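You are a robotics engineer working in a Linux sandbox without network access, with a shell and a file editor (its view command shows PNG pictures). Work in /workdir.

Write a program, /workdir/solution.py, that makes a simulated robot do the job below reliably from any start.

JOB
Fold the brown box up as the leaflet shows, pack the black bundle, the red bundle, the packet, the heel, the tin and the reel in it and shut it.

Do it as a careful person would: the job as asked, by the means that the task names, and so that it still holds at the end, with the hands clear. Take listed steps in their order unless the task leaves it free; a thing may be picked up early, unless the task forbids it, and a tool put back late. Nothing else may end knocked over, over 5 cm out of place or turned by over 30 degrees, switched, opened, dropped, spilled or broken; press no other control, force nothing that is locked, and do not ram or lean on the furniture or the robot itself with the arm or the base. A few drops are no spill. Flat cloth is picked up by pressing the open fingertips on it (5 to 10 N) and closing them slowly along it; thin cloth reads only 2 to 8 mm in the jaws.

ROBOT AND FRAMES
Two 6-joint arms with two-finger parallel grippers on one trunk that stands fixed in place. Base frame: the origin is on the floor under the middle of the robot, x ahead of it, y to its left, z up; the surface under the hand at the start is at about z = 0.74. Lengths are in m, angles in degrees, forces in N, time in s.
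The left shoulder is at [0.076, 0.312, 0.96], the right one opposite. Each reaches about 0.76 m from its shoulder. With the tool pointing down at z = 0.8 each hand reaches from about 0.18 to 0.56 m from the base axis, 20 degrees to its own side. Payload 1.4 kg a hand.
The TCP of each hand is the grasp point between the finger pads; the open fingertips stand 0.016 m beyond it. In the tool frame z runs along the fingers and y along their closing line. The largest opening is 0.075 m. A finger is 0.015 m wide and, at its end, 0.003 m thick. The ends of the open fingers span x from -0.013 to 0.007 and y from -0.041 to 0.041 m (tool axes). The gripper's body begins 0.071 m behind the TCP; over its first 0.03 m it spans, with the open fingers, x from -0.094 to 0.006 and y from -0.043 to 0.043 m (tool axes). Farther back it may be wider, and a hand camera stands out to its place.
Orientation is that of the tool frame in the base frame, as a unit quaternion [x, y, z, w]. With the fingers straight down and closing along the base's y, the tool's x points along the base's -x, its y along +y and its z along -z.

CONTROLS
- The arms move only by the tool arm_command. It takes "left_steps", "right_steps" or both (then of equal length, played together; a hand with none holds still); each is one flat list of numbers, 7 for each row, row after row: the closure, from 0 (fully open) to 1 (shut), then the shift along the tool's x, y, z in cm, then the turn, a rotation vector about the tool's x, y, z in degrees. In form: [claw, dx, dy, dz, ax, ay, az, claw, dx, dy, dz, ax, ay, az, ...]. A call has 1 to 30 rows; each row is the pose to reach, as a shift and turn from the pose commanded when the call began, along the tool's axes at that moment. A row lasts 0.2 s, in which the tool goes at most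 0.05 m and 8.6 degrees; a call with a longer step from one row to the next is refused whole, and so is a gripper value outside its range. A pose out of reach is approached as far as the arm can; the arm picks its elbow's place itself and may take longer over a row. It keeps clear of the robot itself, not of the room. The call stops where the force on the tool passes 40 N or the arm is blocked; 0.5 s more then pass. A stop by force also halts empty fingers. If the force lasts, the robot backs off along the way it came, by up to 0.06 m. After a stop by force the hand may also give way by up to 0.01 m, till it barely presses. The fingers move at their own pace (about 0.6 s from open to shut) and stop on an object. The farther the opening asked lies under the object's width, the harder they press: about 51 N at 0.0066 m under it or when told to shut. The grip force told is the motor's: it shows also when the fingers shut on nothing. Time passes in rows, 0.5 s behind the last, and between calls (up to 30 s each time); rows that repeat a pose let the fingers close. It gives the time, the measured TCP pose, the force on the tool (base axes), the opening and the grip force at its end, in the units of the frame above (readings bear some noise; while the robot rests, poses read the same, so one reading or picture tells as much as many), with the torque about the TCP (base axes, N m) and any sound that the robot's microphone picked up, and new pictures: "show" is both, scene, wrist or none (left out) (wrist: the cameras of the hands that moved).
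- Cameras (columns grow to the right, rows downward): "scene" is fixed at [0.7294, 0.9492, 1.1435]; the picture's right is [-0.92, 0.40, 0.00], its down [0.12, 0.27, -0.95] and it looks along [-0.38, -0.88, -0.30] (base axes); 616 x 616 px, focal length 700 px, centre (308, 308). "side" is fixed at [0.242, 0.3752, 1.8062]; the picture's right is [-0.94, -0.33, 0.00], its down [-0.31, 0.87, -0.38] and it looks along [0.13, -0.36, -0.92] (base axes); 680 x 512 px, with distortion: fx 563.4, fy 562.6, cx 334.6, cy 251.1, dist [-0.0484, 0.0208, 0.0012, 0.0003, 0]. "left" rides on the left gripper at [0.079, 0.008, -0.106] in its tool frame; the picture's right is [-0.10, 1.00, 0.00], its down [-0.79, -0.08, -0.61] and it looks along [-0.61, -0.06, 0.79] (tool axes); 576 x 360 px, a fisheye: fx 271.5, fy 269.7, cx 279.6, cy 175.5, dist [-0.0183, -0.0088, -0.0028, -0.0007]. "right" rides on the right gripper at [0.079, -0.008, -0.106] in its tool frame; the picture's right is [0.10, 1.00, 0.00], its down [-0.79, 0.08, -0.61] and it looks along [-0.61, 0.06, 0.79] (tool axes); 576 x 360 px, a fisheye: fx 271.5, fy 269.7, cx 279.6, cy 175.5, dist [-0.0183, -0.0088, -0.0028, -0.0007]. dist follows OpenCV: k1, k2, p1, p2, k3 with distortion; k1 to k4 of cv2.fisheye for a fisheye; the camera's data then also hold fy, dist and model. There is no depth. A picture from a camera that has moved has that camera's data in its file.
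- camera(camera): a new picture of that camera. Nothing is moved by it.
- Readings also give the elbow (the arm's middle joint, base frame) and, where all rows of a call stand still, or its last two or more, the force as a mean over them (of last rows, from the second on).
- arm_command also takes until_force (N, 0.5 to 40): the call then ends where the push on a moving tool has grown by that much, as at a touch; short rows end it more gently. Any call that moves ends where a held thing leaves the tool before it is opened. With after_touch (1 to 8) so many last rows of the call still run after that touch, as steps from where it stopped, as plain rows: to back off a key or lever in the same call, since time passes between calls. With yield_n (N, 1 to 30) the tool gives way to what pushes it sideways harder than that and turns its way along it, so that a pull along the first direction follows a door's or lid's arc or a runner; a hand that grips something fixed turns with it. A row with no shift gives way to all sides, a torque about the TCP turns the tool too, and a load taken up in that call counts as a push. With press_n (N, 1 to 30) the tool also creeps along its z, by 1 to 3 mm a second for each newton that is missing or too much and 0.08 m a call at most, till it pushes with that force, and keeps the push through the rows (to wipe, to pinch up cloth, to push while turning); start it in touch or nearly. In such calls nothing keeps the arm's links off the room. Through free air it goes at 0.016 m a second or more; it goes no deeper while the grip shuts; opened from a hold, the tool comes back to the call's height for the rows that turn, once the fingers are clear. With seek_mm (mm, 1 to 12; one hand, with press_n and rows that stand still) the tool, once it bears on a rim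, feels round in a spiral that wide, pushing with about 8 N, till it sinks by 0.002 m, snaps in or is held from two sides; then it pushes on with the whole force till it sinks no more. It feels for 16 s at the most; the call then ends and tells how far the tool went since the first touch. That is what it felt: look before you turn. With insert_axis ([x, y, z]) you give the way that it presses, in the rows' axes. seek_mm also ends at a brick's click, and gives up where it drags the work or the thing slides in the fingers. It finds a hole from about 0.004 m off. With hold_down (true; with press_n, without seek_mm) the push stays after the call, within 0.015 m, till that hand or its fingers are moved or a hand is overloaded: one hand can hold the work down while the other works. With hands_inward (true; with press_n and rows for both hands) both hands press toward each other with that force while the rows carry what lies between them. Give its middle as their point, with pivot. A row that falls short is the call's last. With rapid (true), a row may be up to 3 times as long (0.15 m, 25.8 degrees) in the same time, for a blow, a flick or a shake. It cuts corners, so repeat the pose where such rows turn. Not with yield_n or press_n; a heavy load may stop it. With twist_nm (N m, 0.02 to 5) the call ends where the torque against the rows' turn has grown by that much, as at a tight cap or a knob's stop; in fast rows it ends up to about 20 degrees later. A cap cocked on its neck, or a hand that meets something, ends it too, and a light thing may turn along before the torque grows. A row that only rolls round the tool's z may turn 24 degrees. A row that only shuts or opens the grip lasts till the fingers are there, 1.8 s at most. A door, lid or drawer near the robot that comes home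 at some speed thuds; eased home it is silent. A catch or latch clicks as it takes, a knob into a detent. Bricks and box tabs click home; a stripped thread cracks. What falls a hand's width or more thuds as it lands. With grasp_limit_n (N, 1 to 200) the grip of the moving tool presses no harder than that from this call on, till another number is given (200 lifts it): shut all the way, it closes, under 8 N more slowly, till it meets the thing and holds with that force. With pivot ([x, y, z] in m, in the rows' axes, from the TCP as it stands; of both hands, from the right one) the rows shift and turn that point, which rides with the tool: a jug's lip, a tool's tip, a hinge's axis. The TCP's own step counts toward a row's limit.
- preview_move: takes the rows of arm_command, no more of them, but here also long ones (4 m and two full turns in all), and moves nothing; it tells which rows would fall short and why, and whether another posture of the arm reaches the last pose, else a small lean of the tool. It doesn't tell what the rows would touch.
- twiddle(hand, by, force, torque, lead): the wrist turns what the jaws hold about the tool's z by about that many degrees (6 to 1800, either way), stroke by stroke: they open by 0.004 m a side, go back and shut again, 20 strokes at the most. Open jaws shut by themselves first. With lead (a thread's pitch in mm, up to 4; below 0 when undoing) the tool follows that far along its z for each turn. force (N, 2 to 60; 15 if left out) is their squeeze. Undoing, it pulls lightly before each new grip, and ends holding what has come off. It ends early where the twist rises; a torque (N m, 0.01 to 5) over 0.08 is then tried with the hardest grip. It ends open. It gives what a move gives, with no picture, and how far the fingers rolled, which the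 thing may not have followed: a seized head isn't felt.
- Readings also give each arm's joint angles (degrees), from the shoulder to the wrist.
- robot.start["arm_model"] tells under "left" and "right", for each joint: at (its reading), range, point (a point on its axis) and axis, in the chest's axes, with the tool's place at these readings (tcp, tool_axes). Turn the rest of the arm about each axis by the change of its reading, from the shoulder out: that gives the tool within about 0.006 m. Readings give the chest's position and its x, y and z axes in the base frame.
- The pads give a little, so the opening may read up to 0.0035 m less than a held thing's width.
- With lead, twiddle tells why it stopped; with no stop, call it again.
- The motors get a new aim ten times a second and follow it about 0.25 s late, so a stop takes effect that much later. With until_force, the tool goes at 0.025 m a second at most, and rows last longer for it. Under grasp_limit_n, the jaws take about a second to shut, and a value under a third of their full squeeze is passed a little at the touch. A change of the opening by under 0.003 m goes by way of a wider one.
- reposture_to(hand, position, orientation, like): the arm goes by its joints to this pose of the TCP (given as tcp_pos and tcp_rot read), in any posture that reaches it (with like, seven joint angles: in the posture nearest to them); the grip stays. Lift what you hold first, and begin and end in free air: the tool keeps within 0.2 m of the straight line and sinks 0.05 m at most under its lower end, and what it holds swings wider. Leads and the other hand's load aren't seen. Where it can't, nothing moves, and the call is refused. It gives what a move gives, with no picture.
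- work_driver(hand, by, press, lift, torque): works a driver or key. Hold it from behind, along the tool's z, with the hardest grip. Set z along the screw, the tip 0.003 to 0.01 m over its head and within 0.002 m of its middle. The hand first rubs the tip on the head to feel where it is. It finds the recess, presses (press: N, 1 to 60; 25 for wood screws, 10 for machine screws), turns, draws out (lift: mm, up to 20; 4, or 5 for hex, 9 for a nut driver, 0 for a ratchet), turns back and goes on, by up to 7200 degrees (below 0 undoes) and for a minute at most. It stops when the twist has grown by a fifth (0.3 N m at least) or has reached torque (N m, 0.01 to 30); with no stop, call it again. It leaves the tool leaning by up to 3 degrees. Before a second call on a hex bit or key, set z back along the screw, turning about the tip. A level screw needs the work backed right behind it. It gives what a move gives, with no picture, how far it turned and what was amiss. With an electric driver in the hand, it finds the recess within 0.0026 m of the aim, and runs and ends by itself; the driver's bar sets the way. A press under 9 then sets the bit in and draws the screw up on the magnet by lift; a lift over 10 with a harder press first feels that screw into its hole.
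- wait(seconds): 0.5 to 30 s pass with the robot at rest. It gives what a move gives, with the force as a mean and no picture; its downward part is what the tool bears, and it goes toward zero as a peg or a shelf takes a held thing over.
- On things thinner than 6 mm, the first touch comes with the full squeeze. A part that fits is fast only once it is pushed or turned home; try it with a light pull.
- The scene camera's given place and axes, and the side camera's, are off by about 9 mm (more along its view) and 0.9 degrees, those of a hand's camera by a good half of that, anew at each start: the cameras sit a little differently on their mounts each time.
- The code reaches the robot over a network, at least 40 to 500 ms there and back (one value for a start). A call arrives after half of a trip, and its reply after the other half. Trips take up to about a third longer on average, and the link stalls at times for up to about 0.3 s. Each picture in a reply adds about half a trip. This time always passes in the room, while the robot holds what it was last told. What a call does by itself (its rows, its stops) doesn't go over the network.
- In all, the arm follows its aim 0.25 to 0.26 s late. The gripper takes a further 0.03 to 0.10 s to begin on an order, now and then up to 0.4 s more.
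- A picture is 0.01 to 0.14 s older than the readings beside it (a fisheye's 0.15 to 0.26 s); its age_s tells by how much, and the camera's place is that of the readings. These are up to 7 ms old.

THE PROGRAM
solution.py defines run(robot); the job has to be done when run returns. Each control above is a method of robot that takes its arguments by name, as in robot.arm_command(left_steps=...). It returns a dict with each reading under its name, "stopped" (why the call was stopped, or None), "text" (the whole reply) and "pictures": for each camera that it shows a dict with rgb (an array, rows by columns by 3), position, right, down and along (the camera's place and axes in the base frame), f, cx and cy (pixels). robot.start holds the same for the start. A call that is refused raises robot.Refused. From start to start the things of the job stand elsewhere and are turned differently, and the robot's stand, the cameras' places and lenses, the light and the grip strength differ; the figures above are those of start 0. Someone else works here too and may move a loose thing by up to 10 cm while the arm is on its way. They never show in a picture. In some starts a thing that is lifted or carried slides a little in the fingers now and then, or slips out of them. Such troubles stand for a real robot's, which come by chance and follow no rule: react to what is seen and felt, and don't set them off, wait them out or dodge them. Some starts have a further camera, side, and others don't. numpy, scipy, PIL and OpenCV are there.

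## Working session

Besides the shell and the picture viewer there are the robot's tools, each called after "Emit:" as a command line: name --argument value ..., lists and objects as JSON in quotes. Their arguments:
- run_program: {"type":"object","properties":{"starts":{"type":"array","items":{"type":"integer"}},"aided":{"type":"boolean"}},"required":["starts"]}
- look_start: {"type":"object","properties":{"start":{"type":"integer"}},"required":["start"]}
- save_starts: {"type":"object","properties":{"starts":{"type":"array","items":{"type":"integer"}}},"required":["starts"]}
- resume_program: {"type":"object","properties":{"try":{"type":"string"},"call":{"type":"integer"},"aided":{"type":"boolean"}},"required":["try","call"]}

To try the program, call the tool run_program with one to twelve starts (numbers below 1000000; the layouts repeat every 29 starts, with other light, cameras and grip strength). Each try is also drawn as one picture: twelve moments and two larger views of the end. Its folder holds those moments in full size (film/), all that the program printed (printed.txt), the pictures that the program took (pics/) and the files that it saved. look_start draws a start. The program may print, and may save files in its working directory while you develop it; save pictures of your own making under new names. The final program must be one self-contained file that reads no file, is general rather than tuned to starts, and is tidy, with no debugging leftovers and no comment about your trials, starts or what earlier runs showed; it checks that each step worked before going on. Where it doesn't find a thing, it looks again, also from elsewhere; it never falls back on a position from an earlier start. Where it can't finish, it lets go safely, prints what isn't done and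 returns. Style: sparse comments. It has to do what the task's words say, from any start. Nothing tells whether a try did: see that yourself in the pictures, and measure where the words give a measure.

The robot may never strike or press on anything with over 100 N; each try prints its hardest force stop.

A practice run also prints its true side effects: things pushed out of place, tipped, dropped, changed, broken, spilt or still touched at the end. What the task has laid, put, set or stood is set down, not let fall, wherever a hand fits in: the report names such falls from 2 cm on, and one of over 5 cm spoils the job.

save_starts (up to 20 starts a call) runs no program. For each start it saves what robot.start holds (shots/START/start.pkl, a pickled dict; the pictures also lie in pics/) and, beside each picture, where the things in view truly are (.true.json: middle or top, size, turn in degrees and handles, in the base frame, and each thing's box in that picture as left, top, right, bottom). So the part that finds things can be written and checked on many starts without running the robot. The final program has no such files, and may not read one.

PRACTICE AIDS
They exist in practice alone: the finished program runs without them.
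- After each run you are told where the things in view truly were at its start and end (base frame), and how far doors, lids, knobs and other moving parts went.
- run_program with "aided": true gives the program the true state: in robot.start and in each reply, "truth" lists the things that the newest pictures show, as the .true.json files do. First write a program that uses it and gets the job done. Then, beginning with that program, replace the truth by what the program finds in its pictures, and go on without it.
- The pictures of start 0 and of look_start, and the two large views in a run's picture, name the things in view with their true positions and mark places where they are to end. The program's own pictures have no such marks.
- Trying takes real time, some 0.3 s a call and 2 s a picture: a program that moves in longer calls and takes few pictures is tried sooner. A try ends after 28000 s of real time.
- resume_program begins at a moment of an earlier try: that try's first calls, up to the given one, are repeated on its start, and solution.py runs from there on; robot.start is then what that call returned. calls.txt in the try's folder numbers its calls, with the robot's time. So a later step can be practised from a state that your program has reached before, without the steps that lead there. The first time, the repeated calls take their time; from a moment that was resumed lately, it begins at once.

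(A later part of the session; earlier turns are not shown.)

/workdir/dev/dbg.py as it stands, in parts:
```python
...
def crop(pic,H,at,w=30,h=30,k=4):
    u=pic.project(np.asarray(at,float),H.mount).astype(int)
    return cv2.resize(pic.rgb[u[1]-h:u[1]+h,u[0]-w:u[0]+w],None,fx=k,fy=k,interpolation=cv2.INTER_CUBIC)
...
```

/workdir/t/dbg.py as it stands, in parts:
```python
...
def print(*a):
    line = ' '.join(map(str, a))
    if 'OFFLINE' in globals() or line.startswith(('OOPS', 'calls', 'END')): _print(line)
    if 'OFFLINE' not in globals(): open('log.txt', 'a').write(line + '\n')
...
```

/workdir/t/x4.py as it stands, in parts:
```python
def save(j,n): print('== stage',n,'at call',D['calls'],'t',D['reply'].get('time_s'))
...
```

View /tmp/a.png

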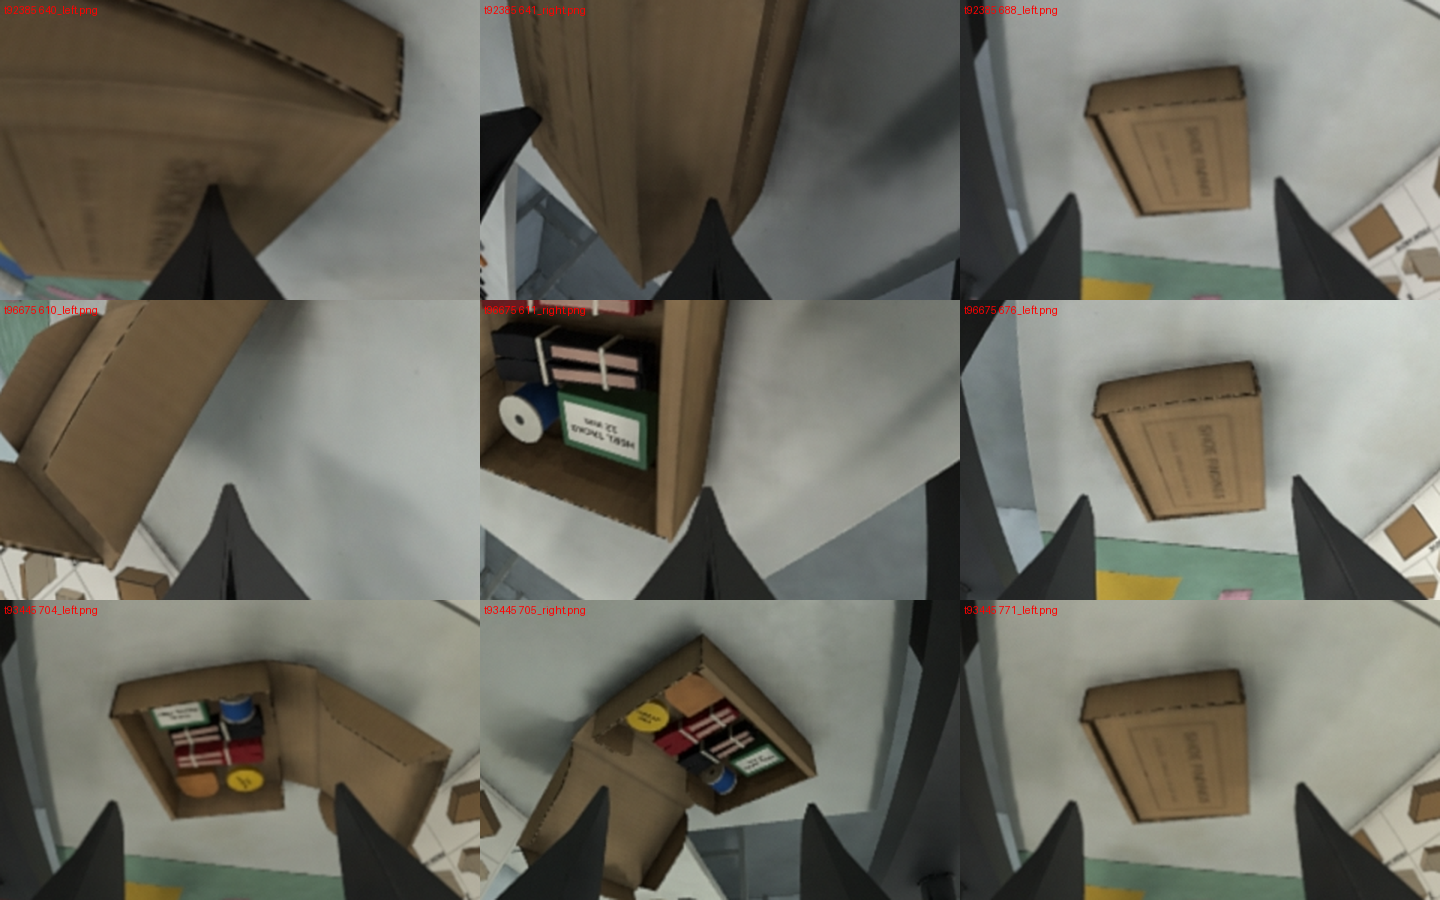

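View /tmp/ends.png

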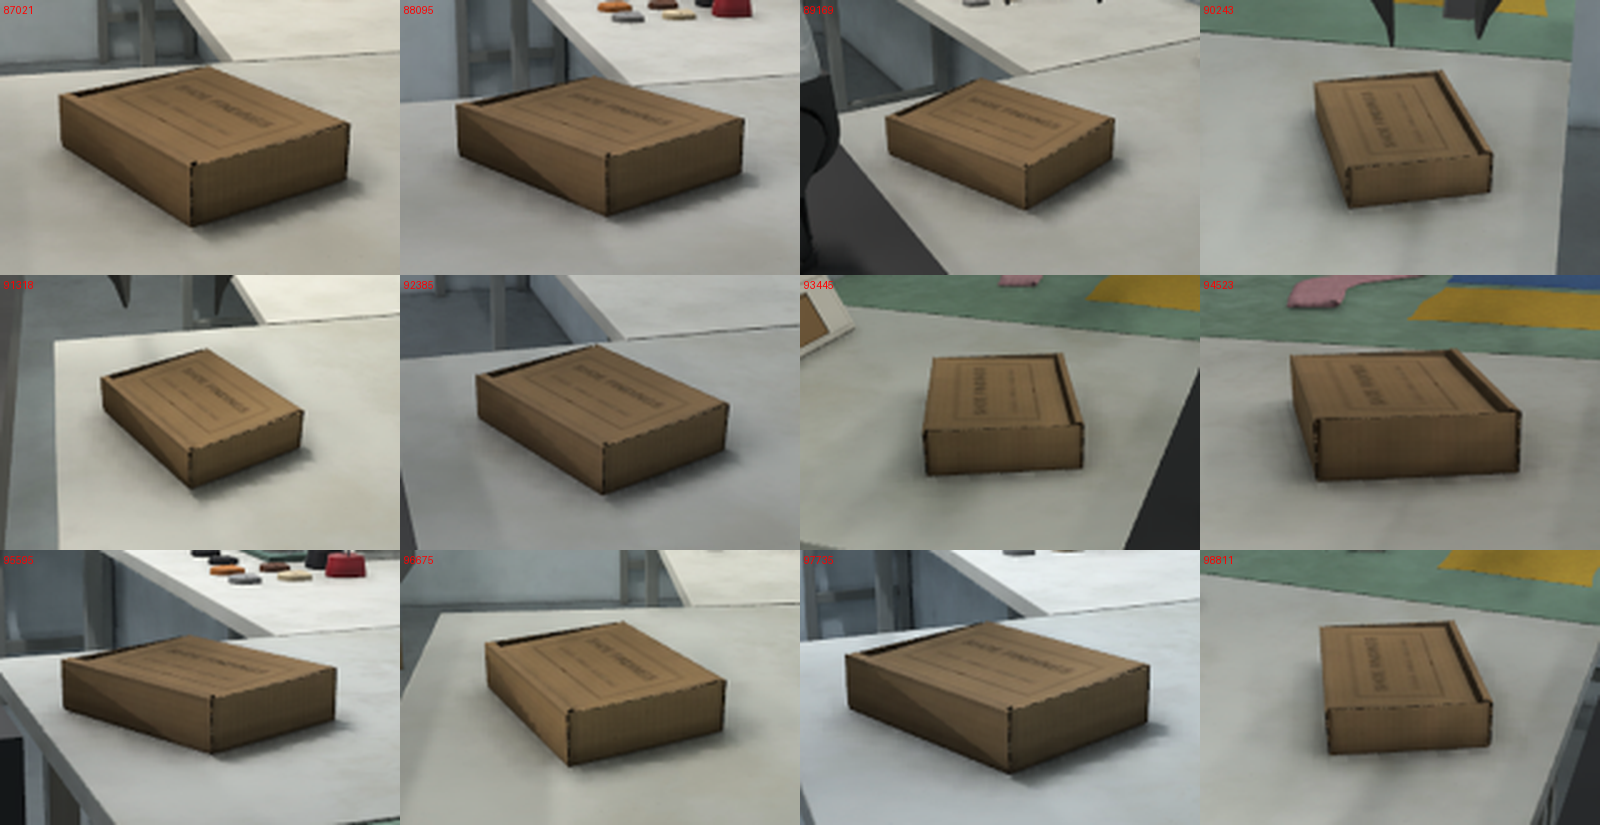

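```bash
cd /workdir && grep -n "def " solution.py | sed -n 60,200p; ls runs/107_start93445 runs/107_start93445/pics | head -40; head -80 runs/107_start93445/calls.txt | cut -c1-150
```

```text
483:    def play(self, rows, squeeze=None):
504:    def halt(self, why, moving=()):
513:    def wait(self, seconds):
518:    def resync(self, name):
526:    def send(self, rows, squeeze):
540:def mirrored(half):
567:def frames(angles):
576:def depth_in(outline, P):
583:def finger_points():
598:def edge_pieces():
600:    def on_crease(name, p):
616:def hangs_on(panel, hinge):
629:    def __init__(self, box, angles):
637:    def hit(self, eye, P):
647:    def surface(self, step=22):
656:    def __init__(self, picture, camera, shape, among=True):
687:    def profile(self, image, offsets):
691:    def score(self, offsets):
708:    def __init__(self, pictures, box, angles, box_sigma, angle_sigma, camera_sigma):
713:    def set(self, x):
720:    def edges(self, among=True):
723:    def jacobian(self, i, edges):
732:    def refine(self, rounds=12, spread=None):
763:    def scan(self, hinge, values):
781:def search_box(pictures, box, angles, reach, turn):
796:def calibrate(hands, sightings, box):
803:    def place(x):
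806:    def residual(x):
824:def oblong(length, width):
828:def arc(radius, first=0, last=340):
833:def prism(outline, heights):
837:def coloured(picture, hue, spread, least):
842:def pink_strips(picture, mask):
846:def ties(picture, mask):
852:def speckle(picture, mask):
862:    def __init__(self, name, colour, outline, heights, width, period, patch=(), marks=None):
868:    def measure(self, outline, width, height, period):
873:    def tipped(self, R, marks=None):
882:    def mask(self, picture):
889:    def drawn(self, picture, T, corner, size):
898:    def fit(self, picture, mask, marks, free, place):
910:        def standing(v):
913:        def score(v):
939:    def find(self, picture, allowed, on_top):
978:def find_thing(looks, pictures, allowed, on_top, least, enough):
992:def table_middle(pictures, near):
997:    def edge(side):
1025:    def __init__(self, robot):
1032:    def picture(self, hand):
1038:    def survey(self, poses=SURVEY, hands=HANDS):
1045:    def calibrate(self):
1047:        def sight(pictures, box):
1070:    def expect(self, doubt, angles):
1074:    def look(self, *hands, near=False, tipped=False, scan=()):
1078:        def sight(box, sigma, **guess):
1102:    def aim(self, *hands, **how):
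1108:    def frame(self, hand):
1111:    def at(self, hand, tip, z=-Z, x=-X, point=TIP, frame=None):
1115:    def over_table(self, hand, x, y, z, *angles):
1118:    def way(self, hand, v):
1121:    def where(self, hand, point=TIP):
1124:    def go(self, hand, *steps, squeeze=None):
1127:    def attempt(self, hand, *steps, squeeze=None):
1134:    def eased(self, hand, T):
1144:    def travel(self, hand, T, gap=None, height=110.0, pace=15.0):
1154:    def park(self, *hands):
1162:    def hold(self, hand, x, y, force, inward):
1170:    def let_up(self, hand, by=25):
1173:    def let_go(self, hand, gap=30, by=55):
1180:    def against(self, hand, panel, angles, spot, z, x, away=0.0):
1190:    def grip_on(self, hand, panel, angles, spot, into, flat_side):
1195:    def push_over(self, hand, panel, spot, leaning, end, force, back, dwell=0, also=lambda a: {}):
1199:        def at(a, away=0.0):
1235:    def pinch_ear(self, hand, inward):
1239:        def spot(z):
1253:    def side_up(self, hand):
1272:        def under(out):
1286:    def ear_in(self, hand, which):
1302:    def ears_out(self, hand):
1306:    def ears_in(self, hand):
1313:    def take_wall(self, hand):
1317:        def at(least=0.0):
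1328:    def check_grip(self, hand, least, most):
1332:    def raise_front(self, hand):
1336:        def held(lift, back, front, bend, force):
1342:        def under(back, front, force, away=0.0):
1348:        def both(at, keys):
1369:    def pin_wall(self, hand):
1374:    def roll_front(self, hand, y=15):
1378:        def spot(total):
1384:        def step(total, force, slack, rows):
1423:    def press_wall(self, hand):
1425:        def at(z):
1438:    def latch_front(self, hand, y=15):
1442:        def at(gap, z, down=0.0):
1445:        def can_slide():
1469:    def front_up(self):
1488:    def take_front(self, hand, low=26):
1490:        def at(z):
1500:    def placed(self, hand, x=0.0, y=0.0, yaw=0.0):
1503:    def loading(self, hand):
1507:    def shift_box(self, hand, target):
1513:    def edge_pose(self, hand, panel, back, lid, fold):
1516:    def take_edge(self, hand, panel, height, tipped=False):
1518:        def at(away):
1529:    def carry(self, hand, panel, *keys):
1542:    def back_up(self, hand):
1546:        def at(yaw, tip, start=self.placed(hand)):
1568:    def wing_in(self, hand):
1586:    def flap_in(self):
1617:def beyond(rectangles, P):
1625:    def __init__(self, robot):
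1632:    def on_the_table(self, P, spare=0):
1636:    def mask_box(self, picture):
1645:    def locate(self, names, pictures, least=0.5, enough=0.5, near=None):
1647:        def allowed(p):
1657:    def find(self, names, pictures=()):
1674:    def glance(self, hand, name, enough=0.8):
1691:    def walled(self):
1694:    def in_box(self, name):
1698:    def by_the_walls(self, name):
1701:    def stowed(self, name, slack=4):
1709:    def hand_for(self, name):
1713:    def radius(self, hand, P):
1716:    def clearance(self, name, P):
1722:    def room(self, name, P, overlap=16):
1728:    def grasp(self, hand, name, T):
1740:    def in_reach(self, hand, name):
1743:    def remoteness(self, name):
1747:    def lane(self, name, shift):
1750:    def drag_goal(self, hand, name):
1756:        def merit(goal):
1767:    def fingertip(self, hand, tip):
1775:    def drag(self, hand, name):
1779:        def across():
1785:        def at(lift, shift=0.0):
1821:    def topple(self, hand, name):
1825:        def tipped(way, deg):
1828:        def free(way):
1838:    def holds(self, hand):
1841:    def pick(self, hand, name, over):
runs/107_start93445:
calls.txt
film
film.png
pics
printed.txt
solution.py

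runs/107_start93445/pics:
000_left.json
000_left.png
000_right.json
000_right.png
000_scene.json
000_scene.png
000_side.json
000_side.png
002_left.json
002_left.png
003_right.json
003_right.png
006_left.json
006_left.png
007_right.json
007_right.png
009_left.json
009_left.png
010_right.json
010_right.png
013_left.json
013_left.png
014_right.json
014_right.png
016_left.json
016_left.png
019_left.json
019_left.png
021_left.json
021_left.png
023_left.json
1 1.8 s arm_command
2 2.1 s camera
3 2.3 s camera
4 6.0 s arm_command
5 6.3 s camera
6 6.5 s camera
7 8.6 s arm_command
8 8.9 s camera
9 9.0 s camera
10 11.1 s arm_command
11 11.4 s camera
12 11.6 s camera
13 14.7 s arm_command
14 15.0 s camera
15 17.1 s arm_command
16 17.5 s camera
17 19.5 s arm_command
18 19.9 s camera
19 21.6 s arm_command
20 21.9 s camera
21 23.8 s arm_command
22 24.1 s camera
23 26.8 s arm_command
24 27.1 s camera
25 29.5 s arm_command
26 29.9 s camera
27 32.3 s arm_command
28 32.7 s camera
29 34.8 s arm_command
30 35.1 s camera
31 37.8 s arm_command
32 38.1 s camera
33 40.2 s arm_command
34 40.5 s camera
35 42.4 s arm_command
36 42.8 s camera
37 45.1 s arm_command
38 45.4 s camera
39 48.1 s arm_command
40 48.4 s camera
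41 50.5 s arm_command
42 50.9 s camera
43 53.4 s arm_command
44 53.7 s camera
45 55.8 s arm_command
46 56.1 s camera
47 58.2 s arm_command
48 58.5 s camera
49 60.2 s arm_command
50 60.6 s camera
51 62.4 s arm_command
52 62.8 s camera
53 65.3 s arm_command
54 65.7 s camera
55 68.0 s arm_command
56 68.3 s camera
57 70.8 s arm_command
58 71.1 s camera
59 73.2 s arm_command
60 73.5 s camera
61 76.2 s arm_command
62 76.5 s camera
63 78.6 s arm_command
64 79.0 s camera
65 80.8 s arm_command
66 81.2 s camera
67 83.5 s arm_command
68 83.8 s camera
69 86.5 s arm_command
70 86.8 s camera
71 88.9 s arm_command
72 89.3 s camera
73 95.2 s camera
74 95.4 s camera
75 101.1 s arm_command
76 101.5 s camera
77 102.8 s arm_command
78 103.1 s camera
79 104.8 s arm_command
80 108.0 s arm_command
```

```bash
cd /workdir && python3 - <<'E'
import glob
from PIL import Image,ImageDraw
key=lambda f:int(f.split('/')[-1].split('_')[0])
d='runs/107_start92385'
L=sorted(glob.glob(d+'/pics/*_left.png'),key=key)[-14:-8]
R=sorted(glob.glob(d+'/pics/*_right.png'),key=key)[-14:-8]
S=Image.new('RGB',(1440,1200))
for i,f in enumerate(L+R):
    t=Image.open(f).convert('RGB').crop((130,20,450,220)).resize((480,300),Image.LANCZOS);ImageDraw.Draw(t).text((4,4),f.split('/')[-1],fill='red');S.paste(t,(i%3*480,i//3*300))
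S.save('/tmp/b.png')
E
```

```text
(no output)
```

View /tmp/b.png

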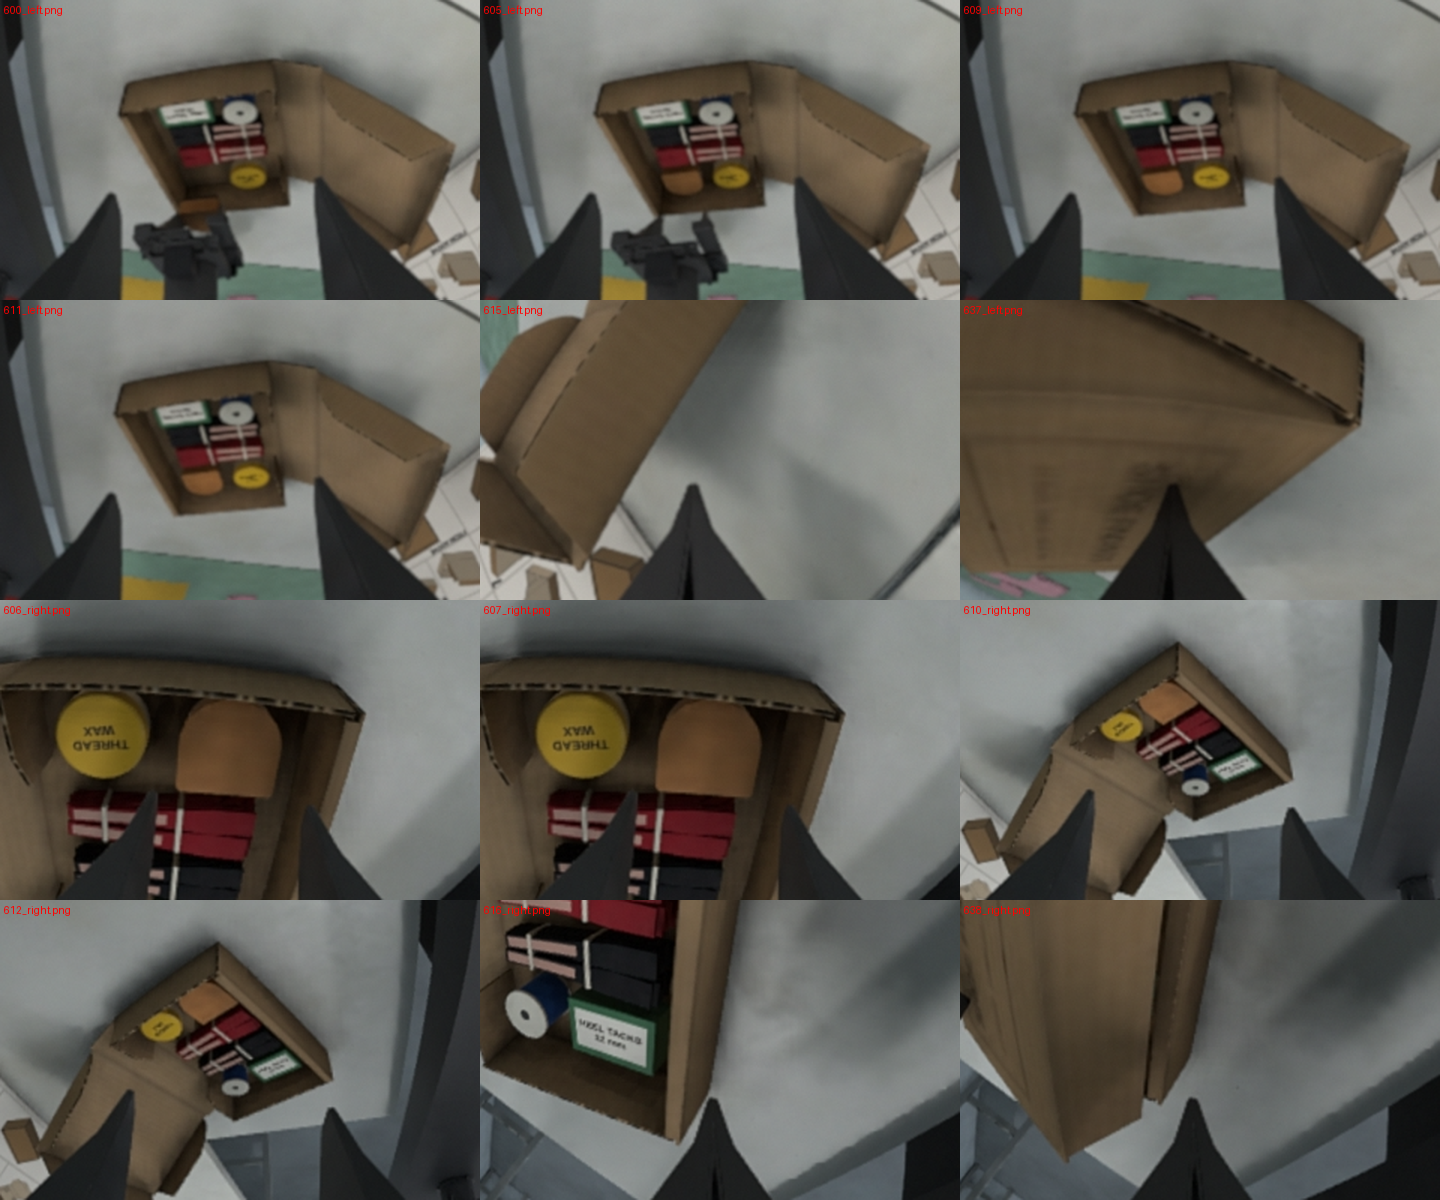

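```bash
cd /workdir && sed -n 1612,2010p solution.py
```

```text
INSIDE = [(-62, 70, 95)]
NEEDED = [(-140, 150, 160), (-140, -100, 180), (-15, 55, 242), (70, 150, 180)]
NEEDED_BY_TALL = [(-165, -105, 318), (-165, -25, 250), (-15, 105, 275)]


def beyond(rectangles, P):
    """How far points lie outside all of these rectangles; below zero inside."""
    x0, x1, half = np.array(rectangles, float).T
    d = np.stack([np.maximum(x0 - P[..., :1], P[..., :1] - x1), np.abs(P[..., 1:2]) - half])
    return (np.linalg.norm(np.maximum(d, 0), axis=0) + np.minimum(d.max(0), 0)).min(-1)


class Packer(Folder):
    def __init__(self, robot):
        super().__init__(robot)
        self.things, self.loose = dict(THINGS), list(SLOTS)
        self.places, self.packed = {}, {}               # poses of the loose things; of the packed ones in the box frame
        self.missed = {}                                # where a thing was seen from afar but not from close by
        self.middle = self.edge = None

    def on_the_table(self, P, spare=0):
        x, y = P[..., 0], P[..., 1]
        return (x > TRUNK) & (x < self.edge + 620) & (np.abs(y - self.middle) < TABLE_HALF + spare)

    def mask_box(self, picture):
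        """Marks what the raised parts of the box hide as not to be seen."""
        for panel, F in frames(self.angles).items():
            outline = np.array(PANELS[panel][3])
            P = apply(self.box @ F, prism(between(np.r_[outline, outline[:1]], 8), [MID]))
            if P[:, 2].max() > TABLE + 40:
                P[:, 2] = np.maximum(P[:, 2], TABLE + 28)
                cv2.fillPoly(picture.free, [np.int32(picture.project(P))], 0)

    def locate(self, names, pictures, least=0.5, enough=0.5, near=None):
        """Notes where things lie. Other ways of lying are tried till one fits well `enough`; with zero, none are."""
        def allowed(p):
            return self.on_the_table(p, 110) if near is None else np.linalg.norm(p - near) < 130

        for picture in pictures:
            self.mask_box(picture)
        for name in names:
            looks = LOOKS[name] if enough else [self.things[name]]
            if found := find_thing(looks, pictures, allowed, self.on_the_table, least, enough):
                self.places[name], self.things[name] = found

    def find(self, names, pictures=()):
        """Finds things, looking from more and more places, at last down into the box."""
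        self.places.update(dict.fromkeys(names))
        self.locate(names, pictures)
        for poses in (SURVEY[1:], SEARCH + SURVEY):
            lost = [name for name in names if self.places[name] is None]
            if lost:
                self.park()
                self.locate(lost, self.survey(poses))
        for hand in HANDS:
            unsure = [n for n in names if self.places[n] is None or self.in_box(n) and self.hand_for(n) == hand]
            if unsure and self.walled():
                over = pose(self.box[:3, 3] - on_table(0, 0)[:3, 3]) @ self.over_table(hand, 30, 25, 150, 12, 0, 165)
                self.travel(hand, self.eased(hand, over), 75, height=170)
                self.locate(unsure, [self.picture(hand)], 0.35, 0.8)
                self.park(hand)

    def glance(self, hand, name, enough=0.8):
        """Looks for a thing near its last place, if need be also from the side, and for its neighbours."""
        T, last, self.places[name] = self.places[name], self.places[name][:3, 3], None
        for aside in (False, True):
            if aside:
                self.go(hand, Step(self.eased(hand, pose([10, 45 * SIDE[hand], 15]) @ self.hands[hand].goal), pace=20))
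            pictures = [self.picture(hand)]
            self.locate([n for n in self.loose if n != name and self.hand_for(n) == hand], pictures, 0.6, 0, last)
            self.locate([name], pictures, 0.35, enough, last)
            if self.places[name] is not None:
                return True
        if np.linalg.norm(self.missed.pop(name, 0) - last) < 25:
            self.places[name] = T
        else:
            self.missed[name] = last
        return self.places[name] is not None

    def walled(self):
        return self.angles["front"] > 70

    def in_box(self, name):
        T = self.places[name]
        return T is not None and self.walled() and (np.abs(apply(inv(self.box), T[:3, 3])[:2]) < [76, 103]).all()

    def by_the_walls(self, name):
        return self.walled() and beyond(FOLDED, apply(inv(self.box), self.places[name][:3, 3])) < 35

    def stowed(self, name, slack=4):
        """Whether a thing lies low in the box, clear of the lid's flaps and, if it can be gripped, of the others' slots."""
        if not self.in_box(name) or self.things[name].height > TOO_TALL:
            return False
        P = apply(inv(self.box) @ self.places[name], self.things[name].body)
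        to_come = set(self.loose) - {name} if self.in_reach(self.hand_for(name), name) else ()
        return np.max([beyond(INSIDE, P), *(depth_in(THINGS[n].outline, apply(inv(SLOTS[n]), P)) for n in to_come)]) < slack

    def hand_for(self, name):
        y = 0 if self.places[name] is None else self.places[name][1, 3] - self.box[1, 3]
        return "left" if (y if abs(y) > 110 else SLOTS[name][1, 3]) > 0 else "right"

    def radius(self, hand, P):
        return np.linalg.norm((P - self.hands[hand].arm.points[0])[..., :2], axis=-1)

    def clearance(self, name, P):
        """How far points keep from the other things and from the trunk."""
        places = self.places | {n: self.box @ T for n, T in self.packed.items()}
        return np.min([P[..., 0] - TRUNK - 8] + [-depth_in(self.things[n].outline, apply(inv(T), P))
                                                 for n, T in places.items() if n != name and T is not None], 0)

    def room(self, name, P, overlap=16):
        """Like clearance, and from the box too. The blank may be overlapped."""
        Q = apply(inv(self.box), P)
        box = beyond(FOLDED, Q) + 4 if self.walled() else beyond(BLANK, Q) + overlap
        return np.minimum(self.clearance(name, P), -beyond(INSIDE, Q) if self.in_box(name) else box)

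    def grasp(self, hand, name, T):
        """For a thing at T: the room that the jaws have, below zero if it can't be gripped, and the tool's heading."""
        thing, p = self.things[name], T[:3, 3]
        toward = heading(self.hands[hand].arm.points[0] - p)
        headings = [toward + wrap(heading(T[:3, 0]) - toward, 180)] if thing.period else \
            180 - SIDE[hand] * np.array([20, 45, 70, 0, 90, -25])
        overlap = np.inf if max(self.angles.values()) < 20 else 16
        options = [(min(10, self.room(name, apply(pose(p, rot(Z, a)), thing.jaws), overlap).min()), a) for a in headings
                   if p[0] > np.interp(abs(wrap(a - 180)), [0, 30, 60, 90, 105], [292, 286, 254, 246, 266])
                   and 190 < self.radius(hand, p) < 478]
        return max(options, key=lambda option: option[0], default=(-20, None))

    def in_reach(self, hand, name):
        return self.places[name] is not None and self.grasp(hand, name, self.places[name])[0] > 0

    def remoteness(self, name):
        hand, T = self.hand_for(name), self.places[name]
        return np.inf if T is None else self.radius(hand, T[:3, 3]) + 1000 * (not self.in_reach(hand, name))

    def lane(self, name, shift):
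        return apply(self.places[name], self.things[name].body) + np.linspace(0.2, 1, 17)[:, None, None] * shift

    def drag_goal(self, hand, name):
        """The shift that brings a thing past its neighbours to where it can be gripped."""
        T = self.places[name]
        goals = np.array([(x, self.middle + y, TABLE) for x in range(270, 540, 12) for y in range(-294, 295, 12)])
        goals = goals[(self.radius(hand, goals) < 456) & (self.room(name, goals) > 20) & (goals[:, 0] > self.edge + 40)]

        def merit(goal):
            shift = goal - T[:3, 3]
            room = self.room(name, self.lane(name, shift))
            grip = min(self.grasp(hand, name, pose(shift + x * X) @ T)[0] for x in (-15, 0))
            return (min(room.min(), 20) + 0.3 * min(room[-1].min(), 35) + 2 * grip - 0.06 * np.linalg.norm(shift)
                    + min(TABLE_HALF - 45 - abs(goal[1] - self.middle), 0))

        if not len(goals):
            raise Failed(f"there is no room to move the {name}")
        return max(goals[np.argsort(np.linalg.norm(goals - T[:3, 3], axis=1))[:250]], key=merit) - T[:3, 3]

    def fingertip(self, hand, tip):
        """The pose for pressing on a point. It leans only about the closing line, which keeps the pads lowest."""
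        out, far = unit((tip - self.hands[hand].arm.points[0]) * [1, 1, 0]), self.radius(hand, tip)
        tilt = np.interp(far, [460, 555, 600, 640, 690], [0, 20, 30, 40, 50])
        tilt -= np.interp(tip[0] - TRUNK, [25, 65, 95, 155], [30, 15, 15, 0])
        beyond_middle = min(7 * ramp(far, 560, 660), 699 - far - (tip[2] - TABLE - 20) / 3)
        return tool(tip + out * beyond_middle, rot(np.cross(out, Z), tilt) @ -Z, -out)

    def drag(self, hand, name):
        """Draws a thing into reach: between the jaws if it fits them as it lies, else under the shut fingers."""
        H, top, clear = self.hands[hand], THINGS[name].height, 35 * self.by_the_walls(name)

        def across():
            T = self.places[name]
            side = self.fingertip(hand, T[:3, 3])[:3, 1]
            extent = (apply(T, self.things[name].body) - T[:3, 3]) @ side
            return T[:3, 3] + side * (extent.min() + extent.max()) / 2, side, np.ptp(extent)

        def at(lift, shift=0.0):
            return self.fingertip(hand, across()[0] + Z * (top + lift) + shift)

        self.travel(hand, at(35 + clear), 75, height=130)
        for _ in range(2):
            before = self.places[name], self.things[name]
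            if not self.glance(hand, name):
                return
            moved = apart(before[0], self.places[name])[0] > 15 or before[1] is not self.things[name]
            if moved and self.in_reach(hand, name) or self.stowed(name):
                return
            self.go(hand, Step(at(20 + max(clear, self.things[name].height - top)), pace=12))
            if not moved:
                break
        (middle, side, width), shift, done = across(), self.drag_goal(hand, name), 1
        jaws = middle + oblong(24, width + 18) @ [np.cross(side, Z), side]
        if width < 63 and self.room(name, jaws).min() > (6 if clear and not self.in_box(name) else -2):
            T = at(2 - top)
            shift *= min(1, 90 / np.linalg.norm(shift)) if T[2, 2] > -0.77 else 1     # the camera is low when leaning far
            self.go(hand, Step(None, min(75, width + 24), rows=2), Step(T, pace=6), Step(T, push=-2 * Z, rows=2))
            T = pose(Z * (H.T[2, 3] - T[2, 3] + 5)) @ T
            self.go(hand, Step(T, rows=2), Step(None, 0, rows=6), squeeze=25)
            self.check_grip(hand, 15, 70)
            self.go(hand, Step(pose(7 * Z) @ T, pace=4), Step(pose(shift + 7 * Z) @ T, pace=10),
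                    Step(pose(shift) @ T, pace=4))
            self.attempt(hand, Step(H.T, rows=2), Step(None, min(75, H.gap + 20), rows=4), squeeze=200)
        else:
            self.go(hand, Step(None, 0, rows=4), Step(at(0), pace=5), Step(at(-1), push=-5 * Z, rows=2))
            top = max(top, H.tip[2] - TABLE - 6)
            for done in np.linspace(0, 1, int(np.linalg.norm(shift) / 45) + 2):
                self.go(hand, Step(at(-1, done * shift), push=1.5 * min(1, 9 * done) * unit(shift) - 5 * Z, pace=10))
                if H.tip[2] < TABLE + top - 10:
                    break
        self.places[name] = pose(shift) @ self.places[name] if done == 1 else None
        self.let_up(hand, 55 + clear)

    def topple(self, hand, name):
        """Lays a thing flat that is gripped standing on its edge: tips it toward the free side and lets it sink."""
        H, foot = self.hands[hand], self.places[name][:3, 3]

        def tipped(way, deg):
            return pose(0.12 * deg * Z) @ about(foot + 11 * way, np.cross(Z, way), deg) @ H.goal

        def free(way):
            p = foot + 45 * way
            return min(self.room(name, p), TABLE_HALF - abs(p[1] - self.middle), p[0] - self.edge - 20,
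                       10 * H.arm.solve(tipped(way, 36))[1])

        way = max(H.goal[:3, 1], -H.goal[:3, 1], key=free)
        self.go(hand, *[Step(tipped(way, deg), pace=6) for deg in (12, 24, 36)])
        self.go(hand, Step(None, H.gap + 8, rows=3), Step(H.goal @ pose(-60 * Z), pace=8), squeeze=200)
        self.places[name] = pose(35 * way) @ self.places[name]

    def holds(self, hand):
        return self.hands[hand].gap > 18 and self.hands[hand].squeeze > 10

    def pick(self, hand, name, over):
        """Grips a thing and lifts it by `over`; gives how high the fingertips are when it stands. If the grip fails or
        turns slack, the thing is put back and the answer is None."""
        H, width, boxed = self.hands[hand], THINGS[name].width, self.in_box(name)
        toward, hover = self.grasp(hand, name, self.places[name])[1], 55 + 35 * self.by_the_walls(name)

        def at(z):
            return tool(self.places[name][:3, 3] + z * Z, -Z, rot(Z, toward) @ X, GRASP)

        self.travel(hand, at(hover), min(75, width + 28), height=130)
        for _ in range(4):
            before = at(hover)
            if not self.glance(hand, name) or not self.in_reach(hand, name) or self.stowed(name):
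                return None
            room, toward = self.grasp(hand, name, self.places[name])
            opening = min(75, self.things[name].width + 12 + 1.6 * room)
            self.go(hand, Step(at(hover), opening, pace=20))
            shift, turn = apart(before, at(hover))
            if shift < 8 and turn < 12:
                break
        self.go(hand, Step(at(2), pace=10), Step(at(0), push=-2 * Z, rows=2))
        felt = H.tip[2] - TABLE
        if felt < 12 + 18 * boxed:
            self.go(hand, Step(at(felt + 4), rows=2), Step(None, 0, rows=6), squeeze=35)
            height = H.tip[2] - TABLE - felt
            if self.things[name].height > TOO_TALL:
                self.things[name] = THINGS[name]
            if width > TOO_TALL and 15 < H.gap < width - 15:
                self.topple(hand, name)
                return self.let_up(hand, 50)
            lifted = all(self.holds(hand) and self.attempt(hand, Step(at(felt + 4 + z), pace=9)) for z in (18, 40, over))
            if lifted and self.holds(hand):
                return height
            if H.gap > 18:
                self.attempt(hand, Step(at(felt + 4), pace=12))
            self.attempt(hand, Step(None, opening, rows=3), squeeze=200)
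        self.let_up(hand, 50)
        return None

    def set_down(self, hand, name, target, height, over, slide):
        """Carries the held thing `over` mm above the table to target(hand), feels for a place where it stands, and
        slides it `slide` mm to the box's left."""
        H, goal, last = self.hands[hand], target(hand), (0, 0)

        def at(z, x=0, y=0):
            return tool(goal[:3, 3] + self.box[:3, :3] @ [x, y, height + z], -Z, goal[:3, 0], GRASP)

        if self.walled() and not self.in_box(name):     # the way in leads squarely across the side wall
            x, y, _ = apply(inv(self.box), goal[:3, 3])
            self.go(hand, Step(self.eased(hand, at(over, -x, 170 * SIDE[hand] - y)), pace=40, swing=True))
            self.check_grip(hand, 18, 65)
        self.travel(hand, at(over - 15), height=over + height + GRASP[2], pace=10)
        if self.walled() and self.holds(hand):
            self.look(near=True)
            goal = target(hand)
        outward = 8 * np.sign(apply(inv(self.box), goal[:3, 3])[1])
        for x, y in ((0, 0), (0, outward), (0, -outward), (8, 0), (-8, 0), (0, 0)):
            self.check_grip(hand, 18, 65)
            clear = max(34, H.tip[2] - goal[2, 3] - height + 8)
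            self.go(hand, Step(at(clear, *last), pace=8), Step(at(clear, x, y), pace=8), Step(at(28, x, y), pace=8),
                    Step(at(1, x, y), pace=5), Step(at(0, x, y), push=-1.5 * Z, rows=2))
            last = x, y
            if H.tip[2] < goal[2, 3] + height + 9 or not self.holds(hand):
                break
        if slide and self.holds(hand):
            self.go(hand, Step(at(4, x, y), rows=2), Step(at(4, x, slide), pace=4),
                    Step(at(0, x, slide), push=-1.5 * Z, rows=2))
        self.check_grip(hand, 18, 65)
        top = H.tip[2] - TABLE - height + self.things[name].height
        self.attempt(hand, Step(H.T), Step(None, H.gap + 9, rows=3), squeeze=200)
        self.let_up(hand, over - 10)
        if top > 54:
            raise Failed(f"the {name} stands on something")
        return goal

    def bring(self, name, target, over=48, slide=0):
        """Sets a thing down at target(hand), its foot there and the tool's x along that x; gives the hand or None."""
        box, close = self.box, False
        for _ in range(8):
            try:
                if self.places[name] is None:
                    self.find([name])
                if self.places[name] is None:
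                    break
                was_close, close = close, self.by_the_walls(name)
                if close or was_close:
                    self.look()
                if self.stowed(name) or self.shifted(box):
                    break
                hand = self.hand_for(name)
                self.park(OTHER[hand])
                if not self.in_reach(hand, name):
                    self.drag(hand, name)
                elif (height := self.pick(hand, name, over)) is not None:
                    self.places[name] = self.set_down(hand, name, target, height, over, slide)
                    return hand
            except Failed:
                self.recover()
                self.look()
                self.places[name] = None
        return None

    def recover(self):
        """Takes the load off both hands, sets down what they carry, opens them and draws them back."""
        for hand, H in self.hands.items():
            self.attempt(hand, Step(H.T, rows=2))
        for hand, H in self.hands.items():
            for _ in range(30 * (H.claw > 0.9 and H.gap > 15)):
                if not self.attempt(hand, Step(pose(-6 * Z) @ H.goal, pace=3)) or H.T[2, 3] > H.goal[2, 3] + 6:
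                    break
            if H.tip[2] < TABLE + 200 or H.claw > 0.9 and H.gap > 1:
                self.attempt(hand, Step(None, min(75, H.gap + 16) * (H.gap > 1), rows=3), squeeze=200)
                self.attempt(hand, Step(self.eased(hand, H.goal @ pose(-50 * Z)), pace=12))
        self.park()

    def shifted(self, box):
        return self.walled() and np.greater(apart(self.box, box), (25, 10)).any()

    def at_home(self, within=(15, 5)):
        return np.less(apart(self.box, self.home), within).all()

    def hindrance(self, name, P, margin):
        """How deep outlines P reach into the room that sliding the blank home and folding it take."""
        needed = beyond(NEEDED + NEEDED_BY_TALL * (self.things[name].height > 25), apply(inv(self.home), P)).min(-1)
        swept = np.min([beyond(BLANK, apply(inv(blend(self.box, self.home, t)), P)).min(-1)
                        for t in np.linspace(0, 1, 6)], 0)
        near_edge = np.interp(P[..., 0].mean(-1) - self.edge, [100, 200], [1, 1 if self.at_home() else 0.08])
        return np.maximum(margin - needed, 0) + near_edge * np.maximum(margin - swept, 0)

    def set_aside(self, name, cost):
        """Moves a thing that is in the way to where it is least so."""
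        hand, thing = self.hand_for(name), self.things[name]
        rim = thing.body * [1, 1, 0]
        now = 0 if self.places[name] is None or self.in_box(name) else cost(name, apply(self.places[name], rim), 0)
        if now < 5:
            return
        spots = np.array([on_table(x, y, yaw) for x in np.arange(max(self.edge + 25, 260), 560, 10)
                          for y in self.middle + SIDE[hand] * np.arange(90, TABLE_HALF - 17, 7)
                          for yaw in (180 - 70 * SIDE[hand], 180)[:1 + (x > 298)]])
        P = np.array([apply(T, rim) for T in spots])
        jaws = np.array([apply(T, thing.jaws) for T in spots])
        room = np.minimum(self.room(name, P).min(1), self.room(name, jaws).min(1) + 5)
        reach = self.radius(hand, spots[:, :3, 3])
        free = (room > 22) & (reach > 205) & (reach < 465)
        far = np.abs(spots[:, :2, 3] - self.places[name][:2, 3]).sum(1)
        total = cost(name, P, 5) + 0.1 * np.maximum(45 - room, 0) + 0.005 * far
        total += 0.1 * np.maximum(np.abs(spots[:, 1, 3] - self.middle) - TABLE_HALF + 50, 0) + 1e3 * ~free
        if total.min() < now:
            self.bring(name, lambda hand: spots[total.argmin()])

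    def make_way(self, hand, name):
        """Clears the way along which a thing is to be drawn into reach."""
        lane = KDTree(self.lane(name, self.drag_goal(hand, name))[..., :2].reshape(-1, 2))

        def intrusion(_, P, margin):
            return np.maximum(20 + 3 * margin - lane.query(P[..., :2])[0].min(-1), 0)

        for other in self.loose:
            if self.hand_for(other) == hand and self.in_reach(hand, other):
                self.set_aside(other, intrusion)

    def slide_blank(self):
        """Slides the flat blank home under the fingertips. The hand with the longer way presses harder."""
        def at(hand, box, z=0):
            return self.fingertip(hand, apply(box, MIRROR[hand] * [104, 131, z]))

        for hand in HANDS:
            self.travel(hand, at(hand, self.box, 40), 0)
        for _ in range(6):
            self.look()
```

```bash
cd /workdir && python3 - <<'E'
import glob
from PIL import Image,ImageDraw
key=lambda f:int(f.split('/')[-1].split('_')[0])
d='runs/107_start93445'
L=[f for f in sorted(glob.glob(d+'/pics/*_left.png'),key=key) if key(f)>95]
print(len(L),[key(f) for f in L])
S=Image.new('RGB',(1728,1080))
for i,f in enumerate(L[:36]):
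    t=Image.open(f).convert('RGB').resize((288,180),Image.LANCZOS);ImageDraw.Draw(t).text((4,4),f.split('/')[-1],fill='red');S.paste(t,(i%6*288,i//6*180))
S.save('/tmp/b.png')
E
ls t dev 2>/dev/null | head -80
```

```text
95 [96, 106, 109, 119, 121, 136, 150, 155, 164, 171, 175, 178, 181, 183, 185, 188, 193, 196, 198, 212, 215, 217, 229, 231, 244, 247, 250, 262, 265, 282, 286, 290, 307, 310, 326, 329, 335, 344, 358, 361, 366, 376, 389, 392, 408, 437, 452, 455, 458, 462, 481, 484, 487, 491, 507, 510, 513, 517, 532, 535, 538, 545, 548, 558, 563, 565, 567, 569, 578, 583, 585, 588, 596, 604, 613, 619, 621, 624, 627, 634, 646, 653, 666, 671, 693, 698, 702, 704, 708, 730, 733, 736, 744, 757, 771]
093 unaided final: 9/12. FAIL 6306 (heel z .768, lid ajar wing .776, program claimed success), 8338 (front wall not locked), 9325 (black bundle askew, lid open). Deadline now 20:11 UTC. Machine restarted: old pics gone
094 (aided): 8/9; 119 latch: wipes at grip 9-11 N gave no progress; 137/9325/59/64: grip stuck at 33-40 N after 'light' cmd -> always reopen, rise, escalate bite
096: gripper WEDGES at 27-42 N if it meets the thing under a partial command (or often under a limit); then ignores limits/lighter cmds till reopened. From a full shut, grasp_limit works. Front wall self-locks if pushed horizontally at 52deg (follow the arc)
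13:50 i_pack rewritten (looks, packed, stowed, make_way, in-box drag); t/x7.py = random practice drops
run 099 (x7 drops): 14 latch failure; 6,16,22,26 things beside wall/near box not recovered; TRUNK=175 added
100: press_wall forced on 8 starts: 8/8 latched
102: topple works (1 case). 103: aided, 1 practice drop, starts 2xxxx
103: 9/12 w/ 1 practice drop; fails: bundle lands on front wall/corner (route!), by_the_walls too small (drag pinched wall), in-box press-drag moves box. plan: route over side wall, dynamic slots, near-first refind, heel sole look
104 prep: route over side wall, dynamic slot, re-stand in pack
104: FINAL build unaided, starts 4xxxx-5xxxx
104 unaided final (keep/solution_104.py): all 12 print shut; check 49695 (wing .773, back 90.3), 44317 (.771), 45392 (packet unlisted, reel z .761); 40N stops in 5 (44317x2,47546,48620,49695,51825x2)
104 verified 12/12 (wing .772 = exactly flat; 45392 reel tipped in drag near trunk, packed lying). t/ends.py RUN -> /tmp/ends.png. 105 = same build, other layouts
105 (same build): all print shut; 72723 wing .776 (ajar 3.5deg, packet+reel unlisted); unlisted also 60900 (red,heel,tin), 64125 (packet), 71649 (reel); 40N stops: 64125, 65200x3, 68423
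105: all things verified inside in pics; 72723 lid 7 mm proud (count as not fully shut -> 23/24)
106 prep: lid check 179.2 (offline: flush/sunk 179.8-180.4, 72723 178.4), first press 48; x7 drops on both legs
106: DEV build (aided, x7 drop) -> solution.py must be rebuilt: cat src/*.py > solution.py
dev:
box.py
cal_10.pkl
cal_18.pkl
calib.py
cam.py
core.py
dbg.py
dry.py
e1.py
e2.py
e3.py
e4.py
e5.py
e5_ok.py
fit0.py
flat.py
geo.py
job.py
job_v63.py
kin.py
lib0.py
mkcal.py
mont.py
motion.py
off.py
t_lid.py

t:
cal073.pkl
cmp.py
d1.py
d2.py
d3.py
d4.py
dbg.py
dry.py
ed.py
ends.py
f.py
g.sh
grips.py
inside.py
latch.py
lid.py
looks.py
looks2.py
moved.py
off.py
s.sh
scans.py
v.py
x1.py
x2.py
x3.py
x4.py
x5.py
x6.py
x7.py
x8.py
x9.py
```

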